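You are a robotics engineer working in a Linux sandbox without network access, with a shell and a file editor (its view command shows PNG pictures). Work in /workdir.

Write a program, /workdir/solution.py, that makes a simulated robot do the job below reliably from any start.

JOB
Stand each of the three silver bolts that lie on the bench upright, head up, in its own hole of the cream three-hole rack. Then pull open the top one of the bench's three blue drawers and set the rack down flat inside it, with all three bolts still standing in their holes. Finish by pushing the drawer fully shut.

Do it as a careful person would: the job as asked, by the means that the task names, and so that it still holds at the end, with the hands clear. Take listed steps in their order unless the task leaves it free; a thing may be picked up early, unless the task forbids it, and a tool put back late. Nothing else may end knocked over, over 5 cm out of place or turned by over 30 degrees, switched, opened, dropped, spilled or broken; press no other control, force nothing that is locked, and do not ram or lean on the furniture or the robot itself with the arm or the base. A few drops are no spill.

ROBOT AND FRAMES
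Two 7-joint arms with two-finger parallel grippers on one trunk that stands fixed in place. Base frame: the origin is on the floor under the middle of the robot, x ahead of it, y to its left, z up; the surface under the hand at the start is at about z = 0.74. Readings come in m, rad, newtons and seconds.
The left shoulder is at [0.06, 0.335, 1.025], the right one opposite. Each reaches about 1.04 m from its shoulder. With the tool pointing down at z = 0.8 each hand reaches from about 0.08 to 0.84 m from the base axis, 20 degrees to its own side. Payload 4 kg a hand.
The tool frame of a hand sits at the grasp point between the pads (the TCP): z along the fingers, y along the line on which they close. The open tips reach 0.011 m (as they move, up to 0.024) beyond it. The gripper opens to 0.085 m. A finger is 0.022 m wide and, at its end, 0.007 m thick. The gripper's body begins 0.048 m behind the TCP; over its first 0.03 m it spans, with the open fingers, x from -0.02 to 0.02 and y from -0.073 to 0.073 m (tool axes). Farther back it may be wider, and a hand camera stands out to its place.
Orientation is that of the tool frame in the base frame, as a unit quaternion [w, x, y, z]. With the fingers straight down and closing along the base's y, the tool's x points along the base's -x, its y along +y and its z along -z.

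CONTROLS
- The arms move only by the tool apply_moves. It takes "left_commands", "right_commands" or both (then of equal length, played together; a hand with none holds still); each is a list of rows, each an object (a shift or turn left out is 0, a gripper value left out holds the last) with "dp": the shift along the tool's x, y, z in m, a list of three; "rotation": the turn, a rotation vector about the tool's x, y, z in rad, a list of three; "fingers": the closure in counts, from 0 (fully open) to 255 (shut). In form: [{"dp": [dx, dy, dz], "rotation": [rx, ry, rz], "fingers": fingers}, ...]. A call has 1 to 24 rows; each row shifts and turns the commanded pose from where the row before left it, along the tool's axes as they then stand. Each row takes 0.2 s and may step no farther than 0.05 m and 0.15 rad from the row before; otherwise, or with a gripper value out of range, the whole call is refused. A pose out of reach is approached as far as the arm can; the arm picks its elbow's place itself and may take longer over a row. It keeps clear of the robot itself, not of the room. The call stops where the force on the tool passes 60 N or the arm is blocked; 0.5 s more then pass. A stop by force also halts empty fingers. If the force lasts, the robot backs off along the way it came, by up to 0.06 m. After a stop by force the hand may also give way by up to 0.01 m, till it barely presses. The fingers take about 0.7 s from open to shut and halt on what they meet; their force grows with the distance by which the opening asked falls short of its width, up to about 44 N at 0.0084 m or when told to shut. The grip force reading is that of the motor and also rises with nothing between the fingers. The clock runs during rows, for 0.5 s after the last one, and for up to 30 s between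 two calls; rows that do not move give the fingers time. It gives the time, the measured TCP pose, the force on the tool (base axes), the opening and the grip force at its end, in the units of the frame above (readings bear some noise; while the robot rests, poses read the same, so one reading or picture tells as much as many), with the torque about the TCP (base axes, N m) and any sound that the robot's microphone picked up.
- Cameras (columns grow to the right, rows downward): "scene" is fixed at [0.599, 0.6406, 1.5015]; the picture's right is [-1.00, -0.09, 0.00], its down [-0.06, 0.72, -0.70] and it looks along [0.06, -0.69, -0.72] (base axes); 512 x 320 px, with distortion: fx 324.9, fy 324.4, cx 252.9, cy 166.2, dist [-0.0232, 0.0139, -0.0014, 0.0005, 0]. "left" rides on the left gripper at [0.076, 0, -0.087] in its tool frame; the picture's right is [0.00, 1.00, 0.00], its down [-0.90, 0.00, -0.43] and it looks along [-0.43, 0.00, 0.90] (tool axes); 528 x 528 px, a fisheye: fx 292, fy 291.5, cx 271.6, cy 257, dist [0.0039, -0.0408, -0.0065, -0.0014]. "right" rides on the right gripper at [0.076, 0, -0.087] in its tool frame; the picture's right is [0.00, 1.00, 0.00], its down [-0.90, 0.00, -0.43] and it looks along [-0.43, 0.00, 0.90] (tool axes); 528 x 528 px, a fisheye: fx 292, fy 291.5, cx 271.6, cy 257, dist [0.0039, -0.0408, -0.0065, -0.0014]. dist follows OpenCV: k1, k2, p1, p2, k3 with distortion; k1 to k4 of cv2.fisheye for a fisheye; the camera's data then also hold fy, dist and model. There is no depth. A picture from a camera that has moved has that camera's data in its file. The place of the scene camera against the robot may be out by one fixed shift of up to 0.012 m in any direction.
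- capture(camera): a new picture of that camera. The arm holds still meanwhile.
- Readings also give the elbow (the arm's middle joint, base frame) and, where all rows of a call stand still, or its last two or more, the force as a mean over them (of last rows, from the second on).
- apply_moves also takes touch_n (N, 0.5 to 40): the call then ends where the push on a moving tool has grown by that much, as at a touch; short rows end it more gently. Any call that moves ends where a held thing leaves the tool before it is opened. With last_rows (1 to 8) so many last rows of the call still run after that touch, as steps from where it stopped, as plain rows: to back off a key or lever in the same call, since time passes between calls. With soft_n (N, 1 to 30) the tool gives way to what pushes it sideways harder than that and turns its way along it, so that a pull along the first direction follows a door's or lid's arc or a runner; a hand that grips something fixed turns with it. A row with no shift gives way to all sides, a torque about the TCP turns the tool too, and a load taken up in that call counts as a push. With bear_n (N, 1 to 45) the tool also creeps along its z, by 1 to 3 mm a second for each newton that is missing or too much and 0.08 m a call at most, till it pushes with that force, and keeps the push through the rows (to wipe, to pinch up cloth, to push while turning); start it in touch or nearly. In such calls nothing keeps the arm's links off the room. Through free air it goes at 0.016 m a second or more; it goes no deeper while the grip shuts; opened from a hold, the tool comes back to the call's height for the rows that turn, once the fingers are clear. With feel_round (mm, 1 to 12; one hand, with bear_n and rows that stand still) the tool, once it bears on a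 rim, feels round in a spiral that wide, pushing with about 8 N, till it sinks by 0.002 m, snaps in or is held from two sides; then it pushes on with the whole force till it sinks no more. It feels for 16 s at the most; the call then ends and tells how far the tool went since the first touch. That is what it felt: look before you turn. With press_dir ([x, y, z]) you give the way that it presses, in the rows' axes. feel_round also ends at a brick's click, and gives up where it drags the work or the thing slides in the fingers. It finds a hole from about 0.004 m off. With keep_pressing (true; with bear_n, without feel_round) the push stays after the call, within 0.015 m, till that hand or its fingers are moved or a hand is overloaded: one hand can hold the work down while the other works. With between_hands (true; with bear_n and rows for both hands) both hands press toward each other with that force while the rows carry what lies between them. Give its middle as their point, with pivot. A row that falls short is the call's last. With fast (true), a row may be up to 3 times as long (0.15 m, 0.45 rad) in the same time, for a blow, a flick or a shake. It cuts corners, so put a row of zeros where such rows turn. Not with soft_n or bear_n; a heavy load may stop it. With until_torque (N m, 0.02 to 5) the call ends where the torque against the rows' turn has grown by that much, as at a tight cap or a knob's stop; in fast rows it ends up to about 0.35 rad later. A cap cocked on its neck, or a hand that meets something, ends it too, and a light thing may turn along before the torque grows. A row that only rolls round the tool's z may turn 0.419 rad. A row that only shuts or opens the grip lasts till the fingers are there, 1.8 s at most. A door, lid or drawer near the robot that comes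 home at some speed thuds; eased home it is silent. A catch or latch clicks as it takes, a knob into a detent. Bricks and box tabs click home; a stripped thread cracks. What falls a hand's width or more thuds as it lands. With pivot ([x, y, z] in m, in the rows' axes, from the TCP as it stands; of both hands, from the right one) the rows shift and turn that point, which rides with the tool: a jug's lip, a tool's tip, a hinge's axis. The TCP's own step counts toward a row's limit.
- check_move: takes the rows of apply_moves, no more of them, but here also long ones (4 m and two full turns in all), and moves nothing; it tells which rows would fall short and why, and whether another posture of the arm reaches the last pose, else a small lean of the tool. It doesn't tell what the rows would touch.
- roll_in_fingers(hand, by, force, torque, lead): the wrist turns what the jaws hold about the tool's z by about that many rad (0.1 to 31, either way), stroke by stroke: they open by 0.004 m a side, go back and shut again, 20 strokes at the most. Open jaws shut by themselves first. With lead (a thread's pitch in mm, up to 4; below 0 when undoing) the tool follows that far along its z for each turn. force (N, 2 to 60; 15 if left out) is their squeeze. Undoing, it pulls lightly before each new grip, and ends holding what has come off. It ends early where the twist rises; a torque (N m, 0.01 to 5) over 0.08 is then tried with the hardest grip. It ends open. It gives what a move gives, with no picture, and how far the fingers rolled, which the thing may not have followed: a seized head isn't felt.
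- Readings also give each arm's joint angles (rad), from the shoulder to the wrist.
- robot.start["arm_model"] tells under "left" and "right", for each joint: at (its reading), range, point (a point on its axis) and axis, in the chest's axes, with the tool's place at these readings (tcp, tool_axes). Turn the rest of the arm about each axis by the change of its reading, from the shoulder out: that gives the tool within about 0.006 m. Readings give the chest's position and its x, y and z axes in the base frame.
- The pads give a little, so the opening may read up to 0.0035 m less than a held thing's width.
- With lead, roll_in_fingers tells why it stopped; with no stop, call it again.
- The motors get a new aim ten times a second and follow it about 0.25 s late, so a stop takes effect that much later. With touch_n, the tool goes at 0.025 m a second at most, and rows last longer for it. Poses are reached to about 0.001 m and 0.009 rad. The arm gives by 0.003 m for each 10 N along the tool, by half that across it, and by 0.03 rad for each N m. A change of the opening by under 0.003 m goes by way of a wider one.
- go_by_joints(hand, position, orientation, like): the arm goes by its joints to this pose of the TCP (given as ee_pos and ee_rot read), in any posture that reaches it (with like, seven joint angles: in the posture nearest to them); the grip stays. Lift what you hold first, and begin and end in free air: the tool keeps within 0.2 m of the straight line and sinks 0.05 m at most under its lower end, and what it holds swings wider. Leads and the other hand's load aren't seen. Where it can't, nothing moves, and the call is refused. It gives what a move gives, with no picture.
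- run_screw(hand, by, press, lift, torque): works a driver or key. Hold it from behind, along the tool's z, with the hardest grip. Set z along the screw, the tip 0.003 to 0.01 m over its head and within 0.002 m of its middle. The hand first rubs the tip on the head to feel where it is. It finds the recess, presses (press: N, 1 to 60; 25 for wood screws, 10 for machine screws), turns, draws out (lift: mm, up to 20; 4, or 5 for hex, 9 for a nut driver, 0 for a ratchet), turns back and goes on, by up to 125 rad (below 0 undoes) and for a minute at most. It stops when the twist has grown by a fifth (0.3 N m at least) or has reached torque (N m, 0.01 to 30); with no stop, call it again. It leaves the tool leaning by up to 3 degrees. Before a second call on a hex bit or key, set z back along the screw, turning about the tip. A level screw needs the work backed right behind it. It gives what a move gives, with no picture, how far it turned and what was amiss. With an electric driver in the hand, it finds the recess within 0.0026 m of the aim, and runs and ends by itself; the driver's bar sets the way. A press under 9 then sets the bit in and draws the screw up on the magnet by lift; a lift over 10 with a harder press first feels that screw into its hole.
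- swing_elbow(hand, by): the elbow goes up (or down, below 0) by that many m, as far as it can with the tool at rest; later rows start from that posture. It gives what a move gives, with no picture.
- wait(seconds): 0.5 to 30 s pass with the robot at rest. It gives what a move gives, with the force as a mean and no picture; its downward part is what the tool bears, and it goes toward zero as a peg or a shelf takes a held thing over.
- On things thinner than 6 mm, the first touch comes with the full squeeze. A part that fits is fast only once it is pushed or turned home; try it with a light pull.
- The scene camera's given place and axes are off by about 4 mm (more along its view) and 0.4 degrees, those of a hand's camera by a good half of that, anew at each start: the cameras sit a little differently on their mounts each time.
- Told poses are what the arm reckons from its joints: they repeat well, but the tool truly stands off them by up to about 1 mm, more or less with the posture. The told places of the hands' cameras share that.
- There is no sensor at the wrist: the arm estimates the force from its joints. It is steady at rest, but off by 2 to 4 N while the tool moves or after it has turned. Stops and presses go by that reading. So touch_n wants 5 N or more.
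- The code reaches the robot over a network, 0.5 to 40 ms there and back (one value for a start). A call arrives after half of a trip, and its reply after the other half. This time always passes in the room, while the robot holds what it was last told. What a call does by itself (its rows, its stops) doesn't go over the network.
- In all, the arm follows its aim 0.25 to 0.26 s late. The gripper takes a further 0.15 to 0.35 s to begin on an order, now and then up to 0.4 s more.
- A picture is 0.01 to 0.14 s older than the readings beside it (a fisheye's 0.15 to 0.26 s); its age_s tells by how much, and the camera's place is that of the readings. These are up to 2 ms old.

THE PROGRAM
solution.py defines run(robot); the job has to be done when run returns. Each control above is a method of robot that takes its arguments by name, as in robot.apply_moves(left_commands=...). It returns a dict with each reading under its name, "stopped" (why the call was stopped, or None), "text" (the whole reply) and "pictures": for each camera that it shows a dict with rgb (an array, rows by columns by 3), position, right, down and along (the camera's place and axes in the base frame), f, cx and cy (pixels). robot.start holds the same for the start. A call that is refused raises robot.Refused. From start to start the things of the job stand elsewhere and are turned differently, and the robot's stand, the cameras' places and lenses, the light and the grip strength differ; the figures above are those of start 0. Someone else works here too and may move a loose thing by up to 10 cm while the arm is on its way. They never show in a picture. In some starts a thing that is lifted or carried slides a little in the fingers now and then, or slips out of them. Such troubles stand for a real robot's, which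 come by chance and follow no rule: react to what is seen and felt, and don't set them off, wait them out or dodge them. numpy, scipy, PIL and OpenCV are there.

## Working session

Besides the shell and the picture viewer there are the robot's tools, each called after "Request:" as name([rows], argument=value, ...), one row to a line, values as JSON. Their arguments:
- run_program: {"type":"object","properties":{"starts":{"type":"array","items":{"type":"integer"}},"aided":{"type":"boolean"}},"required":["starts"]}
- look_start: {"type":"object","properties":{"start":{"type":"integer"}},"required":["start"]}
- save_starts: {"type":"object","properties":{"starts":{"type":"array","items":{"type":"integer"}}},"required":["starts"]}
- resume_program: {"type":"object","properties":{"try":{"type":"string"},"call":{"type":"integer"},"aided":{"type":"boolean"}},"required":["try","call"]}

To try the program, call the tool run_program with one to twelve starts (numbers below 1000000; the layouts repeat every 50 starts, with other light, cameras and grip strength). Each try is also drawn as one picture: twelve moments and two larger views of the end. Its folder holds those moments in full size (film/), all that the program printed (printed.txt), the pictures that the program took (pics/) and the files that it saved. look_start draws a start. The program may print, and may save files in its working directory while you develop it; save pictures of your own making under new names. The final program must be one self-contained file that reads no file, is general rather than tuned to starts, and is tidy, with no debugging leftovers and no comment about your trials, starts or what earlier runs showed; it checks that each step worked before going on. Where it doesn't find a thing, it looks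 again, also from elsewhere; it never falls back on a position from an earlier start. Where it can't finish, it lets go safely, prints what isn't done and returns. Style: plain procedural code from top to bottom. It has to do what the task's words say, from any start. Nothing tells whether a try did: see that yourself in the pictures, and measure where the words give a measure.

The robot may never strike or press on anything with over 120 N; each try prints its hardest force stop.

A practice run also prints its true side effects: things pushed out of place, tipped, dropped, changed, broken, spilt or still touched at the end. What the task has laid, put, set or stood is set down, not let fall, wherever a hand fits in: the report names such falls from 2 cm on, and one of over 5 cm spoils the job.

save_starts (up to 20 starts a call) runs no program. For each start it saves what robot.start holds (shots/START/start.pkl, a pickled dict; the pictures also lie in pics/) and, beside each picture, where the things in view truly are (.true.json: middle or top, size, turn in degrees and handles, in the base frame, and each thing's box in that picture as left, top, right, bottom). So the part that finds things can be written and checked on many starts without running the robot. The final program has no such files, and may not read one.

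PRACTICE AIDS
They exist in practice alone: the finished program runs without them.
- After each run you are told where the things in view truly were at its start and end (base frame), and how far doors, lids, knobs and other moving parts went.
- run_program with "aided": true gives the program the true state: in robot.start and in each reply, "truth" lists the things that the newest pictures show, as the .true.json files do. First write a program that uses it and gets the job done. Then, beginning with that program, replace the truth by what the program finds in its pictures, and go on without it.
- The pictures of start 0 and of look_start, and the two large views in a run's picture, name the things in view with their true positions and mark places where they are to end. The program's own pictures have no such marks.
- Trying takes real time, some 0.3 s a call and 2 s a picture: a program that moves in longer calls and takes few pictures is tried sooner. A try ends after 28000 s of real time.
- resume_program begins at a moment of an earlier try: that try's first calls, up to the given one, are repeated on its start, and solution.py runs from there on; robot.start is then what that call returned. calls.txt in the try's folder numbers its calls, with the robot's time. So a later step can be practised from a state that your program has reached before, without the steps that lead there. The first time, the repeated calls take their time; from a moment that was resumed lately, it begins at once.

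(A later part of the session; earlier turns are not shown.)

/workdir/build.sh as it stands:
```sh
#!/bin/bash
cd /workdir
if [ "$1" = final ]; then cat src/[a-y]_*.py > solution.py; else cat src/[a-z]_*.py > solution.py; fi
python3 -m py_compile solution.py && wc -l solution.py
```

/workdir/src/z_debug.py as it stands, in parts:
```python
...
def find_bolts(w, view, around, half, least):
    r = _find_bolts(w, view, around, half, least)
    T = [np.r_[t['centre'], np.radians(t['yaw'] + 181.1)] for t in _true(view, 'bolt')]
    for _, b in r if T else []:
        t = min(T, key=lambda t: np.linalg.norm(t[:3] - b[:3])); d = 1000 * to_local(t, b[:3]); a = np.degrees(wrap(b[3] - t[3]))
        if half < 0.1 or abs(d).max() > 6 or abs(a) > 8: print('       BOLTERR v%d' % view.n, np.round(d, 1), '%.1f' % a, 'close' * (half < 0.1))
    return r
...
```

Request:
run_program(starts=[231,232,235,236,238,239,308,309,328,313,304,330], aided=true)

```text
start 231: the program ran to its end; ended at 330 s after 184 calls; force stops 0; side effects: none; picture: runs/027_start231/film.png
truly, at the start (base frame, m): bolt middle [0.715, -0.33, 0.749], turned 130.0 degrees; first rack hole top [0.84, -0.009, 0.748], turned -63.0 degrees; bolt middle [0.657, -0.223, 0.749], turned 134.0 degrees; second rack hole top [0.916, 0.029, 0.748], turned -63.0 degrees; bolt middle [0.714, -0.092, 0.749], turned 42.0 degrees; third rack hole top [0.992, 0.067, 0.748], turned -63.0 degrees; top bench drawer middle [0.892, -0.114, 0.604], slid to 0.0 (shut 0.0, open 0.42); rotor rack middle [0.916, 0.029, 0.76], turned -63.0 degrees; bare stator core middle [0.704, -0.523, 0.76], turned -144.0 degrees; bare stator core middle [0.825, -0.417, 0.76], turned -57.0 degrees; kitchen scale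 tare button middle [0.897, -0.282, 0.759], slid to -0.0 (shut 0.0, open 0.002); ball bearing middle [0.569, -0.626, 0.745], turned -1.0 degrees; ball bearing middle [0.64, -0.633, 0.745], turned 131.0 degrees
truly, at the end (base frame, m): top bench drawer middle [0.892, -0.114, 0.604], slid to 0.0 (shut 0.0, open 0.42); ball bearing middle [0.569, -0.626, 0.745], turned -1.0 degrees; end shield middle [0.513, -0.909, 0.755], turned 133.0 degrees; ball bearing middle [0.407, -0.965, 0.745], turned 60.0 degrees; wound stator middle [0.661, -0.803, 0.793], turned -116.0 degrees; ball bearing middle [0.64, -0.633, 0.745], turned 131.0 degrees; tester power switch middle [0.389, -1.075, 0.803], turned to 0.0 degrees (shut 0.0, open 90.0)
truly, parts that move: top bench drawer slides from 0 (shut) to 420 (open) mm: 0 at the start, 0 to 259.9 on the way, 0 at the end; kitchen scale tare button slides from 0 (shut) to 2 (open) mm: -0 at the start, -0 to -0 on the way, -0 at the end; tester power switch turns from 0 (shut) to 90 (open) degrees: 0 at the start, 0 to 0 on the way, 0 at the end; middle bench drawer slides from 0 (shut) to 420 (open) mm: 0 at the start, 0 to 0 on the way, 0 at the end
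real 333 cpu 38

start 232: the program ran to its end; ended at 254 s after 139 calls; force stops 0; side effects: none; picture: runs/027_start232/film.png
truly, at the start (base frame, m): bolt middle [0.499, -0.385, 0.749], turned -46.0 degrees; first rack hole top [0.784, -0.17, 0.748], turned -56.0 degrees; bolt middle [0.588, -0.288, 0.749], turned -140.0 degrees; second rack hole top [0.854, -0.123, 0.748], turned -56.0 degrees; bolt middle [0.636, -0.397, 0.749], turned 38.0 degrees; third rack hole top [0.925, -0.076, 0.748], turned -56.0 degrees; top bench drawer middle [0.857, -0.15, 0.604], slid to 0.0 (shut 0.0, open 0.42); rotor rack middle [0.854, -0.123, 0.76], turned -56.0 degrees
truly, at the end (base frame, m): top bench drawer middle [0.857, -0.15, 0.604], slid to 0.0 (shut 0.0, open 0.42); ball bearing middle [0.534, -0.661, 0.745], turned -1.0 degrees; end shield middle [0.477, -0.944, 0.755], turned 133.0 degrees; wound stator middle [0.626, -0.838, 0.793], turned -116.0 degrees; ball bearing middle [0.605, -0.668, 0.745], turned 131.0 degrees; ball bearing middle [0.371, -1.001, 0.745], turned 60.0 degrees; tester power switch middle [0.354, -1.11, 0.803], turned to 0.0 degrees (shut 0.0, open 90.0); bare stator core middle [0.669, -0.558, 0.76], turned -144.0 degrees
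truly, parts that move: top bench drawer slides from 0 (shut) to 420 (open) mm: 0 at the start, 0 to 259.6 on the way, 0 at the end; kitchen scale tare button slides from 0 (shut) to 2 (open) mm: -0 at the start, -0 to -0 on the way, -0 at the end; middle bench drawer slides from 0 (shut) to 420 (open) mm: 0 at the start, 0 to 0 on the way, 0 at the end; bottom bench drawer slides from 0 (shut) to 420 (open) mm: 0 at the start, 0 to 0 on the way, 0 at the end; tester power switch turns from 0 (shut) to 90 (open) degrees: 0 at the start, 0 to 0 on the way, 0 at the end
real 262 cpu 23

start 235: the program ran to its end; ended at 348 s after 199 calls; force stops 0; side effects: none; picture: runs/027_start235/film.png
truly, at the start (base frame, m): bolt middle [0.819, -0.021, 0.749], turned 157.0 degrees; first rack hole top [0.944, -0.046, 0.748], turned 135.0 degrees; bolt middle [0.695, -0.24, 0.749], turned 67.0 degrees; second rack hole top [0.884, -0.106, 0.748], turned 135.0 degrees; bolt middle [0.749, -0.084, 0.749], turned -167.0 degrees; third rack hole top [0.824, -0.166, 0.748], turned 135.0 degrees; top bench drawer middle [0.928, -0.079, 0.604], slid to 0.0 (shut 0.0, open 0.42); rotor rack middle [0.884, -0.106, 0.76], turned 135.0 degrees; bare stator core middle [0.74, -0.487, 0.76], turned -144.0 degrees; ball bearing middle [0.605, -0.59, 0.745], turned -1.0 degrees; bare stator core middle [0.86, -0.382, 0.76], turned -57.0 degrees; ball bearing middle [0.675, -0.598, 0.745], turned 131.0 degrees
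truly, at the end (base frame, m): top bench drawer middle [0.928, -0.079, 0.604], slid to 0.0 (shut 0.0, open 0.42); ball bearing middle [0.442, -0.93, 0.745], turned 60.0 degrees; end shield middle [0.548, -0.873, 0.755], turned 133.0 degrees; tester power switch middle [0.424, -1.039, 0.803], turned to 0.0 degrees (shut 0.0, open 90.0); ball bearing middle [0.605, -0.59, 0.745], turned -1.0 degrees; bare stator core middle [0.202, -1.022, 0.76], turned 0.0 degrees; wound stator middle [0.697, -0.767, 0.793], turned -116.0 degrees; ball bearing middle [0.675, -0.598, 0.745], turned 131.0 degrees
truly, parts that move: top bench drawer slides from 0 (shut) to 420 (open) mm: 0 at the start, 0 to 257.5 on the way, 0 at the end; kitchen scale tare button slides from 0 (shut) to 2 (open) mm: -0 at the start, -0 to -0 on the way, -0 at the end; middle bench drawer slides from 0 (shut) to 420 (open) mm: 0 at the start, 0 to 0 on the way, 0 at the end; bottom bench drawer slides from 0 (shut) to 420 (open) mm: 0 at the start, 0 to 0 on the way, 0 at the end; tester power switch turns from 0 (shut) to 90 (open) degrees: 0 at the start, 0 to 0 on the way, 0 at the end
real 345 cpu 38

start 236: the program ran to its end; ended at 254 s after 130 calls; force stops 0; side effects: none; picture: runs/027_start236/film.png
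truly, at the start (base frame, m): bolt middle [0.567, -0.284, 0.749], turned -24.0 degrees; first rack hole top [0.874, -0.257, 0.748], turned 42.0 degrees; bolt middle [0.675, -0.272, 0.749], turned 47.0 degrees; second rack hole top [0.817, -0.194, 0.748], turned 42.0 degrees; bolt middle [0.646, -0.363, 0.749], turned -176.0 degrees; third rack hole top [0.761, -0.13, 0.748], turned 42.0 degrees; top bench drawer middle [0.892, -0.185, 0.604], slid to 0.0 (shut 0.0, open 0.42); rotor rack middle [0.817, -0.194, 0.76], turned 42.0 degrees; bare stator core middle [0.704, -0.593, 0.76], turned -144.0 degrees; bare stator core middle [0.825, -0.488, 0.76], turned -57.0 degrees; kitchen scale tare button middle [0.897, -0.353, 0.759], slid to -0.0 (shut 0.0, open 0.002)
truly, at the end (base frame, m): bolt middle [0.92, -0.101, 0.604], turned -101.0 degrees; bolt middle [0.861, -0.162, 0.604], turned -102.0 degrees; bolt middle [0.804, -0.222, 0.604], turned -6.0 degrees; top bench drawer middle [0.892, -0.185, 0.604], slid to -0.0 (shut 0.0, open 0.42); rotor rack middle [0.862, -0.158, 0.587], turned 136.0 degrees; ball bearing middle [0.569, -0.697, 0.745], turned -1.0 degrees; ball bearing middle [0.64, -0.704, 0.745], turned 131.0 degrees; end shield middle [0.513, -0.979, 0.755], turned 133.0 degrees; ball bearing middle [0.407, -1.036, 0.745], turned 60.0 degrees; wound stator middle [0.661, -0.873, 0.793], turned -116.0 degrees
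truly, parts that move: top bench drawer slides from 0 (shut) to 420 (open) mm: 0 at the start, 0 to 259.9 on the way, -0 at the end; kitchen scale tare button slides from 0 (shut) to 2 (open) mm: -0 at the start, -0 to -0 on the way, -0 at the end; middle bench drawer slides from 0 (shut) to 420 (open) mm: 0 at the start, 0 to 0 on the way, 0 at the end; bottom bench drawer slides from 0 (shut) to 420 (open) mm: 0 at the start, 0 to 0 on the way, 0 at the end
real 254 cpu 20

start 238: the program ran to its end; ended at 337 s after 176 calls; force stops 0; side effects: none; picture: runs/027_start238/film.png
truly, at the start (base frame, m): bolt middle [0.815, -0.109, 0.749], turned 14.0 degrees; first rack hole top [0.944, -0.117, 0.748], turned 135.0 degrees; bolt middle [0.877, -0.035, 0.749], turned -38.0 degrees; second rack hole top [0.884, -0.177, 0.748], turned 135.0 degrees; bolt middle [0.686, -0.419, 0.749], turned -177.0 degrees; third rack hole top [0.824, -0.237, 0.748], turned 135.0 degrees; top bench drawer middle [0.928, -0.15, 0.604], slid to 0.0 (shut 0.0, open 0.42); rotor rack middle [0.884, -0.177, 0.76], turned 135.0 degrees; bare stator core middle [0.74, -0.558, 0.76], turned -144.0 degrees; bare stator core middle [0.86, -0.452, 0.76], turned -57.0 degrees; ball bearing middle [0.605, -0.661, 0.745], turned -1.0 degrees
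truly, at the end (base frame, m): top bench drawer middle [0.928, -0.15, 0.604], slid to -0.0 (shut 0.0, open 0.42); ball bearing middle [0.605, -0.661, 0.745], turned -1.0 degrees; ball bearing middle [0.442, -1.001, 0.745], turned 60.0 degrees; end shield middle [0.548, -0.944, 0.755], turned 133.0 degrees; ball bearing middle [0.675, -0.668, 0.745], turned 131.0 degrees; wound stator middle [0.696, -0.838, 0.793], turned -116.0 degrees; tester power switch middle [0.424, -1.11, 0.803], turned to 0.0 degrees (shut 0.0, open 90.0)
truly, parts that move: top bench drawer slides from 0 (shut) to 420 (open) mm: 0 at the start, 0 to 259.7 on the way, -0 at the end; kitchen scale tare button slides from 0 (shut) to 2 (open) mm: -0 at the start, -0 to -0 on the way, -0 at the end; middle bench drawer slides from 0 (shut) to 420 (open) mm: 0 at the start, 0 to 0 on the way, 0 at the end; bottom bench drawer slides from 0 (shut) to 420 (open) mm: 0 at the start, 0 to 0 on the way, 0 at the end; tester power switch turns from 0 (shut) to 90 (open) degrees: 0 at the start, 0 to 0 on the way, 0 at the end
real 339 cpu 28

start 239: the program ran to its end; ended at 244 s after 131 calls; force stops 0; side effects: none; picture: runs/027_start239/film.png
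truly, at the start (base frame, m): bolt middle [0.523, -0.447, 0.749], turned 117.0 degrees; first rack hole top [0.91, -0.148, 0.748], turned 55.0 degrees; bolt middle [0.691, -0.175, 0.749], turned -93.0 degrees; second rack hole top [0.84, -0.099, 0.748], turned 55.0 degrees; bolt middle [0.529, -0.341, 0.749], turned 63.0 degrees; third rack hole top [0.77, -0.05, 0.748], turned 55.0 degrees; top bench drawer middle [0.857, -0.15, 0.604], slid to 0.0 (shut 0.0, open 0.42); rotor rack middle [0.84, -0.099, 0.76], turned 55.0 degrees; bare stator core middle [0.669, -0.558, 0.76], turned -144.0 degrees; bare stator core middle [0.789, -0.452, 0.76], turned -57.0 degrees; ball bearing middle [0.534, -0.661, 0.745], turned -1.0 degrees; ball bearing middle [0.605, -0.668, 0.745], turned 131.0 degrees; kitchen scale tare button middle [0.862, -0.317, 0.759], slid to -0.0 (shut 0.0, open 0.002)
truly, at the end (base frame, m): top bench drawer middle [0.857, -0.15, 0.604], slid to -0.0 (shut 0.0, open 0.42); ball bearing middle [0.534, -0.661, 0.745], turned -1.0 degrees; end shield middle [0.477, -0.944, 0.755], turned 133.0 degrees; wound stator middle [0.626, -0.838, 0.793], turned -116.0 degrees; ball bearing middle [0.605, -0.668, 0.745], turned 131.0 degrees; ball bearing middle [0.371, -1.001, 0.745], turned 60.0 degrees; tester power switch middle [0.354, -1.11, 0.803], turned to 0.0 degrees (shut 0.0, open 90.0); bare stator core middle [0.669, -0.558, 0.76], turned -144.0 degrees
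truly, parts that move: top bench drawer slides from 0 (shut) to 420 (open) mm: 0 at the start, 0 to 260 on the way, -0 at the end; kitchen scale tare button slides from 0 (shut) to 2 (open) mm: -0 at the start, -0 to -0 on the way, -0 at the end; middle bench drawer slides from 0 (shut) to 420 (open) mm: 0 at the start, 0 to 0 on the way, 0 at the end; tester power switch turns from 0 (shut) to 90 (open) degrees: 0 at the start, 0 to 0 on the way, 0 at the end; bottom bench drawer slides from 0 (shut) to 420 (open) mm: 0 at the start, 0 to 0 on the way, 0 at the end
real 250 cpu 20

start 308: the program ran to its end; ended at 353 s after 193 calls; force stops 0; side effects: none; picture: runs/027_start308/film.png
truly, at the start (base frame, m): bolt middle [0.629, -0.434, 0.749], turned -157.0 degrees; first rack hole top [0.943, 0.155, 0.748], turned 171.0 degrees; bolt middle [0.692, -0.339, 0.749], turned -173.0 degrees; second rack hole top [0.93, 0.071, 0.748], turned 171.0 degrees; bolt middle [0.765, -0.093, 0.749], turned -156.0 degrees; third rack hole top [0.916, -0.013, 0.748], turned 171.0 degrees; top bench drawer middle [0.928, -0.079, 0.604], slid to 0.0 (shut 0.0, open 0.42); rotor rack middle [0.93, 0.071, 0.76], turned 171.0 degrees
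truly, at the end (base frame, m): top bench drawer middle [0.928, -0.079, 0.604], slid to 0.0 (shut 0.0, open 0.42); ball bearing middle [0.442, -0.93, 0.745], turned 60.0 degrees; end shield middle [0.548, -0.873, 0.755], turned 133.0 degrees; tester power switch middle [0.424, -1.039, 0.803], turned to 0.0 degrees (shut 0.0, open 90.0); ball bearing middle [0.605, -0.59, 0.745], turned -1.0 degrees; bare stator core middle [0.202, -1.022, 0.76], turned 0.0 degrees; wound stator middle [0.696, -0.767, 0.793], turned -116.0 degrees; ball bearing middle [0.675, -0.598, 0.745], turned 131.0 degrees
truly, parts that move: top bench drawer slides from 0 (shut) to 420 (open) mm: 0 at the start, 0 to 260.4 on the way, 0 at the end; kitchen scale tare button slides from 0 (shut) to 2 (open) mm: -0 at the start, -0 to -0 on the way, -0 at the end; middle bench drawer slides from 0 (shut) to 420 (open) mm: 0 at the start, 0 to 0 on the way, 0 at the end; tester power switch turns from 0 (shut) to 90 (open) degrees: 0 at the start, 0 to 0 on the way, 0 at the end
real 337 cpu 33

start 309: the program ran to its end; ended at 300 s after 157 calls; force stops 0; side effects: none; picture: runs/027_start309/film.png
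truly, at the start (base frame, m): bolt middle [0.577, -0.276, 0.749], turned 45.0 degrees; first rack hole top [0.951, 0.063, 0.748], turned 126.0 degrees; bolt middle [0.563, -0.392, 0.749], turned 99.0 degrees; second rack hole top [0.882, 0.013, 0.748], turned 126.0 degrees; bolt middle [0.844, -0.209, 0.749], turned -2.0 degrees; third rack hole top [0.814, -0.037, 0.748], turned 126.0 degrees; top bench drawer middle [0.892, -0.114, 0.604], slid to 0.0 (shut 0.0, open 0.42); rotor rack middle [0.882, 0.013, 0.76], turned 126.0 degrees
truly, at the end (base frame, m): top bench drawer middle [0.892, -0.114, 0.604], slid to -0.0 (shut 0.0, open 0.42); ball bearing middle [0.569, -0.626, 0.745], turned -1.0 degrees; end shield middle [0.513, -0.909, 0.755], turned 133.0 degrees; ball bearing middle [0.407, -0.965, 0.745], turned 60.0 degrees; wound stator middle [0.661, -0.803, 0.793], turned -116.0 degrees; ball bearing middle [0.64, -0.633, 0.745], turned 131.0 degrees; tester power switch middle [0.389, -1.075, 0.803], turned to 0.0 degrees (shut 0.0, open 90.0)
truly, parts that move: top bench drawer slides from 0 (shut) to 420 (open) mm: 0 at the start, 0 to 260.5 on the way, -0 at the end; tester power switch turns from 0 (shut) to 90 (open) degrees: 0 at the start, 0 to 0 on the way, 0 at the end; kitchen scale tare button slides from 0 (shut) to 2 (open) mm: -0 at the start, -0 to -0 on the way, -0 at the end; middle bench drawer slides from 0 (shut) to 420 (open) mm: 0 at the start, 0 to 0 on the way, 0 at the end
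real 305 cpu 25

start 328: the program ran to its end; ended at 389 s after 202 calls; force stops 0; side effects: none; picture: runs/027_start328/film.png
truly, at the start (base frame, m): bolt middle [0.751, 0.065, 0.749], turned 19.0 degrees; first rack hole top [0.546, 0.305, 0.748], turned -51.0 degrees; bolt middle [0.92, -0.03, 0.749], turned -31.0 degrees; second rack hole top [0.612, 0.358, 0.748], turned -51.0 degrees; bolt middle [0.751, 0.184, 0.749], turned -131.0 degrees; third rack hole top [0.679, 0.411, 0.748], turned -51.0 degrees; top bench drawer middle [0.751, 0.256, 0.604], slid to 0.0 (shut 0.0, open 0.42); rotor rack middle [0.612, 0.358, 0.76], turned -51.0 degrees; marker pen middle [0.668, 0.548, 0.749], turned -127.0 degrees; route card middle [0.749, 0.467, 0.74], turned -42.0 degrees; sponge middle [0.799, 0.629, 0.756]; ink pad middle [0.882, 0.532, 0.748], turned -45.0 degrees
truly, at the end (base frame, m): top bench drawer middle [0.751, 0.256, 0.604], slid to 0.0 (shut 0.0, open 0.42)
truly, parts that move: top bench drawer slides from 0 (shut) to 420 (open) mm: 0 at the start, 0 to 258.2 on the way, 0 at the end; kitchen scale tare button slides from 0 (shut) to 2 (open) mm: -0 at the start, -0 to -0 on the way, -0 at the end; middle bench drawer slides from 0 (shut) to 420 (open) mm: 0 at the start, 0 to 0 on the way, 0 at the end; bottom bench drawer slides from 0 (shut) to 420 (open) mm: 0 at the start, 0 to 0 on the way, 0 at the end
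real 370 cpu 44

start 313: the program ran to its end; ended at 301 s after 168 calls; force stops 0; side effects: none; picture: runs/027_start313/film.png
truly, at the start (base frame, m): bolt middle [0.966, -0.171, 0.749], turned 96.0 degrees; first rack hole top [0.854, -0.145, 0.748], turned -41.0 degrees; bolt middle [0.75, -0.342, 0.749], turned -66.0 degrees; second rack hole top [0.909, -0.081, 0.748], turned -41.0 degrees; bolt middle [0.65, -0.255, 0.749], turned -64.0 degrees; third rack hole top [0.965, -0.016, 0.748], turned -41.0 degrees; top bench drawer middle [0.963, -0.114, 0.604], slid to 0.0 (shut 0.0, open 0.42); rotor rack middle [0.909, -0.081, 0.76], turned -41.0 degrees
truly, at the end (base frame, m): top bench drawer middle [0.963, -0.114, 0.604], slid to -0.0 (shut 0.0, open 0.42); ball bearing middle [0.477, -0.965, 0.745], turned 60.0 degrees; end shield middle [0.583, -0.909, 0.755], turned 133.0 degrees; ball bearing middle [0.64, -0.626, 0.745], turned -1.0 degrees; tester power switch middle [0.46, -1.075, 0.803], turned to 0.0 degrees (shut 0.0, open 90.0); bare stator core middle [0.237, -1.057, 0.76], turned 0.0 degrees
truly, parts that move: top bench drawer slides from 0 (shut) to 420 (open) mm: 0 at the start, 0 to 259.2 on the way, -0 at the end; tester power switch turns from 0 (shut) to 90 (open) degrees: 0 at the start, 0 to 0 on the way, 0 at the end; kitchen scale tare button slides from 0 (shut) to 2 (open) mm: -0 at the start, -0 to -0 on the way, -0 at the end; middle bench drawer slides from 0 (shut) to 420 (open) mm: 0 at the start, 0 to 0 on the way, 0 at the end; bottom bench drawer slides from 0 (shut) to 420 (open) mm: 0 at the start, 0 to 0 on the way, 0 at the end
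real 294 cpu 27

start 304: the program ran to its end; ended at 273 s after 137 calls; force stops 0; side effects: none; picture: runs/027_start304/film.png
truly, at the start (base frame, m): bolt middle [0.722, -0.168, 0.749], turned 29.0 degrees; first rack hole top [0.793, 0.26, 0.748], turned 154.0 degrees; bolt middle [0.808, -0.273, 0.749], turned 67.0 degrees; second rack hole top [0.756, 0.183, 0.748], turned 154.0 degrees; bolt middle [0.732, -0.066, 0.749], turned 54.0 degrees; third rack hole top [0.719, 0.106, 0.748], turned 154.0 degrees; top bench drawer middle [0.862, 0.1, 0.604], slid to 0.0 (shut 0.0, open 0.42); rotor rack middle [0.756, 0.183, 0.76], turned 154.0 degrees
truly, at the end (base frame, m): top bench drawer middle [0.862, 0.1, 0.604], slid to -0.0 (shut 0.0, open 0.42)
truly, parts that move: top bench drawer slides from 0 (shut) to 420 (open) mm: 0 at the start, 0 to 257.8 on the way, -0 at the end; kitchen scale tare button slides from 0 (shut) to 2 (open) mm: -0 at the start, -0 to -0 on the way, -0 at the end; middle bench drawer slides from 0 (shut) to 420 (open) mm: 0 at the start, 0 to 0 on the way, 0 at the end
real 279 cpu 26

start 330: the program ran to its end; ended at 336 s after 192 calls; force stops 0; side effects: none; picture: runs/027_start330/film.png
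truly, at the start (base frame, m): bolt middle [0.376, -0.633, 0.749], turned 79.0 degrees; first rack hole top [0.728, -0.655, 0.748], turned 102.0 degrees; bolt middle [0.156, -0.618, 0.749], turned -48.0 degrees; second rack hole top [0.645, -0.673, 0.748], turned 102.0 degrees; bolt middle [0.361, -0.762, 0.749], turned 8.0 degrees; third rack hole top [0.562, -0.69, 0.748], turned 102.0 degrees; top bench drawer middle [0.5, -0.712, 0.604], slid to 0.0 (shut 0.0, open 0.42); rotor rack middle [0.645, -0.673, 0.76], turned 102.0 degrees; kitchen scale tare button middle [0.385, -0.834, 0.759], slid to -0.0 (shut 0.0, open 0.002)
truly, at the end (base frame, m): bolt middle [0.588, -0.669, 0.604], turned 20.0 degrees; bolt middle [0.498, -0.668, 0.604], turned 105.0 degrees; bolt middle [0.419, -0.667, 0.604], turned 57.0 degrees; top bench drawer middle [0.5, -0.712, 0.604], slid to 0.0 (shut 0.0, open 0.42); rotor rack middle [0.501, -0.67, 0.587], turned 90.0 degrees; kitchen scale tare button middle [0.385, -0.834, 0.759], slid to -0.0 (shut 0.0, open 0.002); bare stator core middle [0.239, -0.878, 0.76], turned -102.0 degrees; kitchen scale middle [0.44, -0.92, 0.749], turned -180.0 degrees; bare stator core middle [0.079, -0.868, 0.76], turned 171.0 degrees; route card middle [0.65, -0.86, 0.74], turned -177.0 degrees
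truly, parts that move: top bench drawer slides from 0 (shut) to 420 (open) mm: 0 at the start, 0 to 258.7 on the way, 0 at the end; kitchen scale tare button slides from 0 (shut) to 2 (open) mm: -0 at the start, -0 to -0 on the way, -0 at the end; middle bench drawer slides from 0 (shut) to 420 (open) mm: 0 at the start, 0 to 0 on the way, 0 at the end; bottom bench drawer slides from 0 (shut) to 420 (open) mm: 0 at the start, 0 to 0 on the way, 0 at the end
real 340 cpu 42
```

```bash
cd /workdir && ./ev.sh 27 2>&1 | cut -c1-500
```

```text
231: bolterr221@v7 B G bolterr222@v10 bolterr132@v10 bolterr145@v11 bolterr173@v11 S in bolterr132@v14 bolterr216@v14 S bolterr216@v17 bolterr133@v17 S bolterr217@v20 bolterr136@v20 S in bolterr164@v24 bolterr277@v24 S in D D G D P | v30
232: bolterr211@v8 bolterr123@v8 bolterr140@v8 S in bolterr213@v13 bolterr115@v13 bolterr150@v13 S in S in D P D G D thud | v23
235: S takefail@v8 bolterr153@v9 S in F bolterr287@v16 bolterr333@v16 bolterr200@v16 S bolterr288@v18 bolterr284@v19 bolterr277@v19 bolterr283@v19 S bolterr3c@v20 in F bolterr183@v25 S in D D G D thud | v31
236: bolterr208@v6 bolterr152@v8 S P in bolterr195@v11 bolterr83@v11 S in bolterr98@v15 bolterr83@v15 S SLIP@v17 rim in D D G D | v21
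238: bolterr196@v7 bolterr194@v8 bolterr164@v8 S takefail@v9 bolterr221@v10 S in bolterr157@v14 bolterr194@v14 S P in bolterr127@v17 F bolterr174@v20 bolterr196@v20 S in P D D G D | v26
239: bolterr202@v7 bolterr238@v8 bolterr169@v8 S in S in S in D P D G D | v22
304: P bolterr217@v9 S in S in S Pno in D D P G D | v23
308: B G bolterr167@v11 bolterr213@v11 S in bolterr123@v15 bolterr211@v15 S in bolterr307@v19 bolterr134@v19 F bolterr199@v21 bolterr132@v21 bolterr176@v21 bolterr252@v22 bolterr235@v22 S in D D B G G D P | v30
309: bolterr82@v7 bolterr212@v7 bolterr194@v8 S in bolterr262@v14 bolterr251@v14 S in S in D D B G G D | v25
313: S in S in bolterr74@v15 F bolterr255@v18 bolterr247@v18 S in D D B G G D thud | v26
328: bolterr298@v7 bolterr223@v10 S in bolterr164@v13 bolterr148@v13 bolterr210@v14 bolterr258@v14 F takefail@v15 bolterr147@v16 bolterr162@v16 F bolterr164@v19 bolterr148@v19 bolterr280@v20 bolterr259@v20 S in bolterr161@v23 bolterr285@v24 bolterr240@v24 F bolterr163@v26 S in D D G D short@376.7 | v32
330: bolterr93@v8 S SLIP@v9 S in bolterr122@v16 S in bolterr144@v20 F SLIP@v21 S SLIP@v24 S in D P D G D | v32
```

```bash
cd /workdir && sed -i 's/for _, b in r if T else \[\]:/for b in [b for m, b in r if m > 0.85 or half < 0.1] if T else []:/' src/z_debug.py && for s in 231 235; do grep -A6 '>stand_bolt' runs/027_start$s/log.txt | grep 'stand_bolt\|find_bolts\|take' | cut -c1-170; grep -A2 ' take ' runs/027_start$s/log.txt | grep 'take\|<stand' | cut -c1-120; echo; done;  grep -B3 -A12 'NOTE.*left the tool' runs/027_start236/log.txt | cut -c1-250
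```

```text
  65.3 >stand_bolt  right [0.6582 -0.222 0.747 5.497 0.07] [0.6644 -0.2283 0.7674 5.497 -0.19 0] 0.032
  72.2  find_bolts  v12 [0.6582 -0.222 0.747 5.497 0.07] 0.06 0.78 -> ((0.9736 [0.6574 -0.2225 0.747 5.498 0.07])) 
 103.8 >stand_bolt  right [0.7161 -0.3296 0.747 5.419 0.07] [0.7218 -0.3364 0.7674 5.419 -0.19 0] 0.032
 111.3  find_bolts  v16 [0.7161 -0.3296 0.747 5.419 0.07] 0.06 0.78 -> ((0.9721 [0.7155 -0.33 0.747 5.421 0.07])) 
 128.8 >stand_bolt  right [0.6935 -0.3399 0.747 5.175 0.07] [0.6975 -0.3478 0.7674 5.175 -0.19 0] 0.032
 137.4  find_bolts  v19 [0.6935 -0.3399 0.747 5.175 0.07] 0.06 0.78 -> ((0.9735 [0.6934 -0.3399 0.747 5.183 0.07])) 
 157.2 >stand_bolt  right [0.7115 -0.3196 0.747 5.681 0.07] [0.7188 -0.3246 0.7674 5.681 -0.19 0] 0.032
 166.1  find_bolts  v22 [0.7115 -0.3196 0.747 5.681 0.07] 0.06 0.78 -> ((0.9674 [0.7105 -0.32 0.747 5.683 0.07])) 
 192.9 >stand_bolt  right [0.7147 -0.0911 0.747 3.892 0.07] [0.7082 -0.0972 0.7674 3.892 -0.19 0] 0.032
 202.9  find_bolts  v25 [0.7147 -0.0911 0.747 3.892 0.07] 0.06 0.78 -> ((0.9713 [0.7147 -0.0913 0.747 3.892 0.07])) 
  50.1   take  right [0.9075 0.0257 0.7746 0.3988 0.78 0] 0.04 -> True 
  77.4  take  right [0.6637 -0.2288 0.7674 5.498 -0.19 0] 0.01 -> True 
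 116.7  take  right [0.7213 -0.3368 0.7674 5.421 -0.19 0] 0.01 -> True 
 117.6 <stand_bolt -> None 
 143.3  take  right [0.6974 -0.3478 0.7674 5.183 -0.19 0] 0.01 -> True 
 144.2 <stand_bolt -> None 
 172.5  take  right [0.7178 -0.325 0.7674 5.683 -0.19 0] 0.01 -> True 
 209.4  take  right [0.7082 -0.0974 0.7674 3.892 -0.19 0] 0.01 -> True 
 269.6  take  right [0.8303 -0.1034 0.7759 0.2875 0.39 0] 0.04 -> True 

  30.9 >stand_bolt  right [0.696 -0.24 0.747 4.322 0.07] [0.6927 -0.2482 0.7674 4.322 -0.19 0] 0.032
  39.5  find_bolts  v8 [0.696 -0.24 0.747 4.322 0.07] 0.06 0.78 -> ((0.9726 [0.6947 -0.2388 0.747 4.322 0.07])) 
  61.4 >stand_bolt  right [0.6905 -0.3216 0.747 4.322 0.07] [0.6871 -0.3298 0.7674 4.322 -0.19 0] 0.032
  69.9  find_bolts  v11 [0.6905 -0.3216 0.747 4.322 0.07] 0.06 0.78 -> ((0.9734 [0.69 -0.3217 0.747 4.312 0.07])) 
 135.1 >stand_bolt  right [0.6401 -0.1951 0.747 0.2167 0.07] [0.6488 -0.1932 0.7674 0.2167 -0.19 0] 0.032
 143.1  find_bolts  v17 [0.6401 -0.1951 0.747 0.2167 0.07] 0.06 0.78 -> ((0.9633 [0.6391 -0.1952 0.747 0.2211 0.07])) 
 160.9 >stand_bolt  right [0.6308 -0.1812 0.747 0.7534 0.07] [0.6372 -0.1751 0.7674 0.7534 -0.19 0] 0.032
 168.8  find_bolts  v20 [0.6308 -0.1812 0.747 0.7534 0.07] 0.06 0.78 -> ((0.9611 [0.6302 -0.1811 0.747 0.7475 0.07])) 
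 224.3 >stand_bolt  right [0.6443 -0.1877 0.747 0.2316 0.07] [0.653 -0.1857 0.7674 0.2316 -0.19 0] 0.032
 231.4  find_bolts  v26 [0.6443 -0.1877 0.747 0.2316 0.07] 0.06 0.78 -> ((0.9633 [0.6434 -0.1878 0.747 0.2331 0.07])) 
  49.1  take  right [0.6914 -0.247 0.7674 4.322 -0.19 0] 0.01 -> False 
  49.1 <stand_bolt -> None 
  77.1  take  right [0.6866 -0.3298 0.7674 4.312 -0.19 0] 0.01 -> True 
 114.0  take  right [0.8118 -0.0173 0.7681 5.904 0.51 0] 0.01 -> True 
 149.4  take  right [0.6478 -0.1933 0.7674 0.2211 -0.19 0] 0.01 -> True 
 150.4 <stand_bolt -> None 
 174.0  take  right [0.6367 -0.1751 0.7674 0.7475 -0.19 0] 0.01 -> True 
 206.1  take  right [0.7463 -0.0834 0.7673 0.2441 0.17 0] 0.01 -> True 
 238.4  take  right [0.652 -0.1857 0.7674 0.2331 -0.19 0] 0.01 -> True 
 295.4  take  right [0.8755 -0.107 0.7755 0.2661 0.65 0] 0.04 -> True 

       RACKERR v17 True [0.9712 1.3] 0.1 0 [0.817, -0.194, 0.76]
 139.3  see_rack  v17 -> True 
       HELD [-4.5 -0.3 20.5]
       NOTE 145.9 stopped in row 13 (right hand): the held thing left the tool; the commanded pose is now the measured one
 145.9   move  right ([0.7484 -0.1448 0.7998 0.8766 1.308 0]) 0.002 {'touch_n': 6} -> False  at [0.7473 -0.1447 0.8003 0.8719 1.305 0.0018] F [-0.3, -0.9, 1.6] q [-0.72, 1.73, -1.28, 1.57, 0.84, -0.04, 0.88] ['stopped in row 13 (right hand): the held
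 147.2   set_fingers  right 0.04 -> None 0.04
 149.6  sink_bolt  right [0.7484 -0.1448 0.8248 0.8766 1.308 0] [0.7484 -0.1448 0.7998 0.8766 1.308 0] [0.7343 -0.1617 0.7998 0.8766 1.308 0] [0.7343 -0.1617 0.8448 0.8766 1.308 0] -> True 
 149.6 <stand_bolt -> None 
 149.6 >inspect_rack 
 149.6  park  left -> None 
 151.2  set_fingers  right 0.0853 -> None 0.0848
       RACKERR v18 True [0.9808 -0.2457] 0.4 0 [0.818, -0.192, 0.76]
 155.3  see_rack  v18 0.4 -> True 
 155.3  standing_bolts v18 [0.819 -0.1922 0.74 2.293] -> (True True True) 
 155.3 <inspect_rack -> v18 
Done: stand the bolts in the rack
```

```bash
cd /workdir && ./build.sh final && grep -n -i "truth\|debug\|open(\|pickle\|trial\|todo\|start [0-9]" solution.py | head; grep -n "print(" solution.py; grep -n "^ *#" solution.py | cut -c1-140; awk 'length>120' solution.py | wc -l
```

```text
1616 solution.py
1087:        fingers, load, trials = hand_balls(opening), load_balls(place, shape, grip), 0
1098:            trials += 1
1099:            if trials == 4:
1607:        print("Done:", to_do.pop(0))
1609:        print("Done:", to_do.pop(0))
1611:        print("Done:", to_do.pop(0))
1613:        print("Done:", to_do.pop(0))
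1615:        print(f"Stopped: {trouble}. Not done: {'; '.join(to_do)}.")
19:# The arm and the hand.
23:# The bench, measured from the middle of the shut top drawer's handle: x into the bench, y along it.
29:# The rack, from the middle of its foot with x along its length, and a bolt, with x toward its head.
34:# How far the fingers open to come at or leave a thing, and from how high above it the hand comes down.
38:# Straight pieces of the outline of one half of the open gripper, in mm in the tool frame.
46:# ---------------------------------------------------------------- geometry
108:# ---------------------------------------------------------------- the hand's shape
138:# ---------------------------------------------------------------- pictures
303:# ---------------------------------------------------------------- finding the rack and the drawer
425:# ---------------------------------------------------------------- finding the bolts
559:# ---------------------------------------------------------------- room for the hand and the arm
777:# ---------------------------------------------------------------- moving
909:# ---------------------------------------------------------------- looking around
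1028:# ---------------------------------------------------------------- picking up and setting down
1145:# ---------------------------------------------------------------- the rack
1240:# ---------------------------------------------------------------- the bolts
1456:# ---------------------------------------------------------------- the drawer
1564:# ---------------------------------------------------------------- the job
0
```

Request:
run_program(starts=[406,403])

```text
start 406: the program ran to its end; ended at 321 s after 186 calls; force stops 0; side effects: none; picture: runs/028_start406/film.png
truly, at the start (base frame, m): bolt middle [0.726, -0.285, 0.749], turned -172.0 degrees; first rack hole top [0.966, -0.035, 0.748], turned 124.0 degrees; bolt middle [0.524, -0.308, 0.749], turned -6.0 degrees; second rack hole top [0.896, -0.083, 0.748], turned 124.0 degrees; bolt middle [0.696, -0.378, 0.749], turned -95.0 degrees; third rack hole top [0.826, -0.131, 0.748], turned 124.0 degrees; top bench drawer middle [0.892, -0.114, 0.604], slid to 0.0 (shut 0.0, open 0.42); rotor rack middle [0.896, -0.083, 0.76], turned 124.0 degrees
truly, at the end (base frame, m): top bench drawer middle [0.892, -0.114, 0.604], slid to -0.0 (shut 0.0, open 0.42); ball bearing middle [0.569, -0.626, 0.745], turned -1.0 degrees; end shield middle [0.513, -0.909, 0.755], turned 133.0 degrees; ball bearing middle [0.407, -0.965, 0.745], turned 60.0 degrees; wound stator middle [0.661, -0.803, 0.793], turned -116.0 degrees; ball bearing middle [0.64, -0.633, 0.745], turned 131.0 degrees; tester power switch middle [0.389, -1.075, 0.803], turned to 0.0 degrees (shut 0.0, open 90.0)
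truly, parts that move: top bench drawer slides from 0 (shut) to 420 (open) mm: 0 at the start, 0 to 260.9 on the way, -0 at the end; tester power switch turns from 0 (shut) to 90 (open) degrees: 0 at the start, 0 to 0 on the way, 0 at the end; kitchen scale tare button slides from 0 (shut) to 2 (open) mm: -0 at the start, -0 to -0 on the way, -0 at the end; middle bench drawer slides from 0 (shut) to 420 (open) mm: 0 at the start, 0 to 0 on the way, 0 at the end; bottom bench drawer slides from 0 (shut) to 420 (open) mm: 0 at the start, 0 to 0 on the way, 0 at the end
Done: stand the bolts in the rack
Done: open the top drawer
Done: set the rack in the drawer
Done: shut the drawer

start 403: the program ran to its end; ended at 239 s after 136 calls; force stops 0; side effects: none; picture: runs/028_start403/film.png
truly, at the start (base frame, m): bolt middle [0.687, 0.154, 0.749], turned 114.0 degrees; first rack hole top [0.736, 0.696, 0.748], turned 145.0 degrees; bolt middle [0.648, 0.418, 0.749], turned 98.0 degrees; second rack hole top [0.688, 0.626, 0.748], turned 145.0 degrees; bolt middle [0.574, 0.284, 0.749], turned 157.0 degrees; third rack hole top [0.64, 0.556, 0.748], turned 145.0 degrees; top bench drawer middle [0.712, 0.6, 0.604], slid to 0.0 (shut 0.0, open 0.42); rotor rack middle [0.688, 0.626, 0.76], turned 145.0 degrees
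truly, at the end (base frame, m): top bench drawer middle [0.712, 0.6, 0.604], slid to 0.0 (shut 0.0, open 0.42)
truly, parts that move: top bench drawer slides from 0 (shut) to 420 (open) mm: 0 at the start, 0 to 260.4 on the way, 0 at the end; kitchen scale tare button slides from 0 (shut) to 2 (open) mm: -0 at the start, -0 to -0 on the way, -0 at the end; middle bench drawer slides from 0 (shut) to 420 (open) mm: 0 at the start, 0 to 0 on the way, 0 at the end; bottom bench drawer slides from 0 (shut) to 420 (open) mm: 0 at the start, 0 to 0 on the way, 0 at the end
Done: stand the bolts in the rack
Done: open the top drawer
Done: set the rack in the drawer
Done: shut the drawer
```

```bash
cd /workdir && ls && wc -l solution.py && grep -n "trials\|truth\|debug" solution.py | head -20; cat build.sh
```

```text
__pycache__
build.sh
cam.py
dev.py
ed.py
ev.sh
fake.py
fk.sh
lg.sh
mont.py
pics
runs
shots
show.py
solution.py
src
start0
tmp
xlib.py
1616 solution.py
1087:        fingers, load, trials = hand_balls(opening), load_balls(place, shape, grip), 0
1098:            trials += 1
1099:            if trials == 4:
#!/bin/bash
cd /workdir
if [ "$1" = final ]; then cat src/[a-y]_*.py > solution.py; else cat src/[a-z]_*.py > solution.py; fi
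python3 -m py_compile solution.py && wc -l solution.py
```

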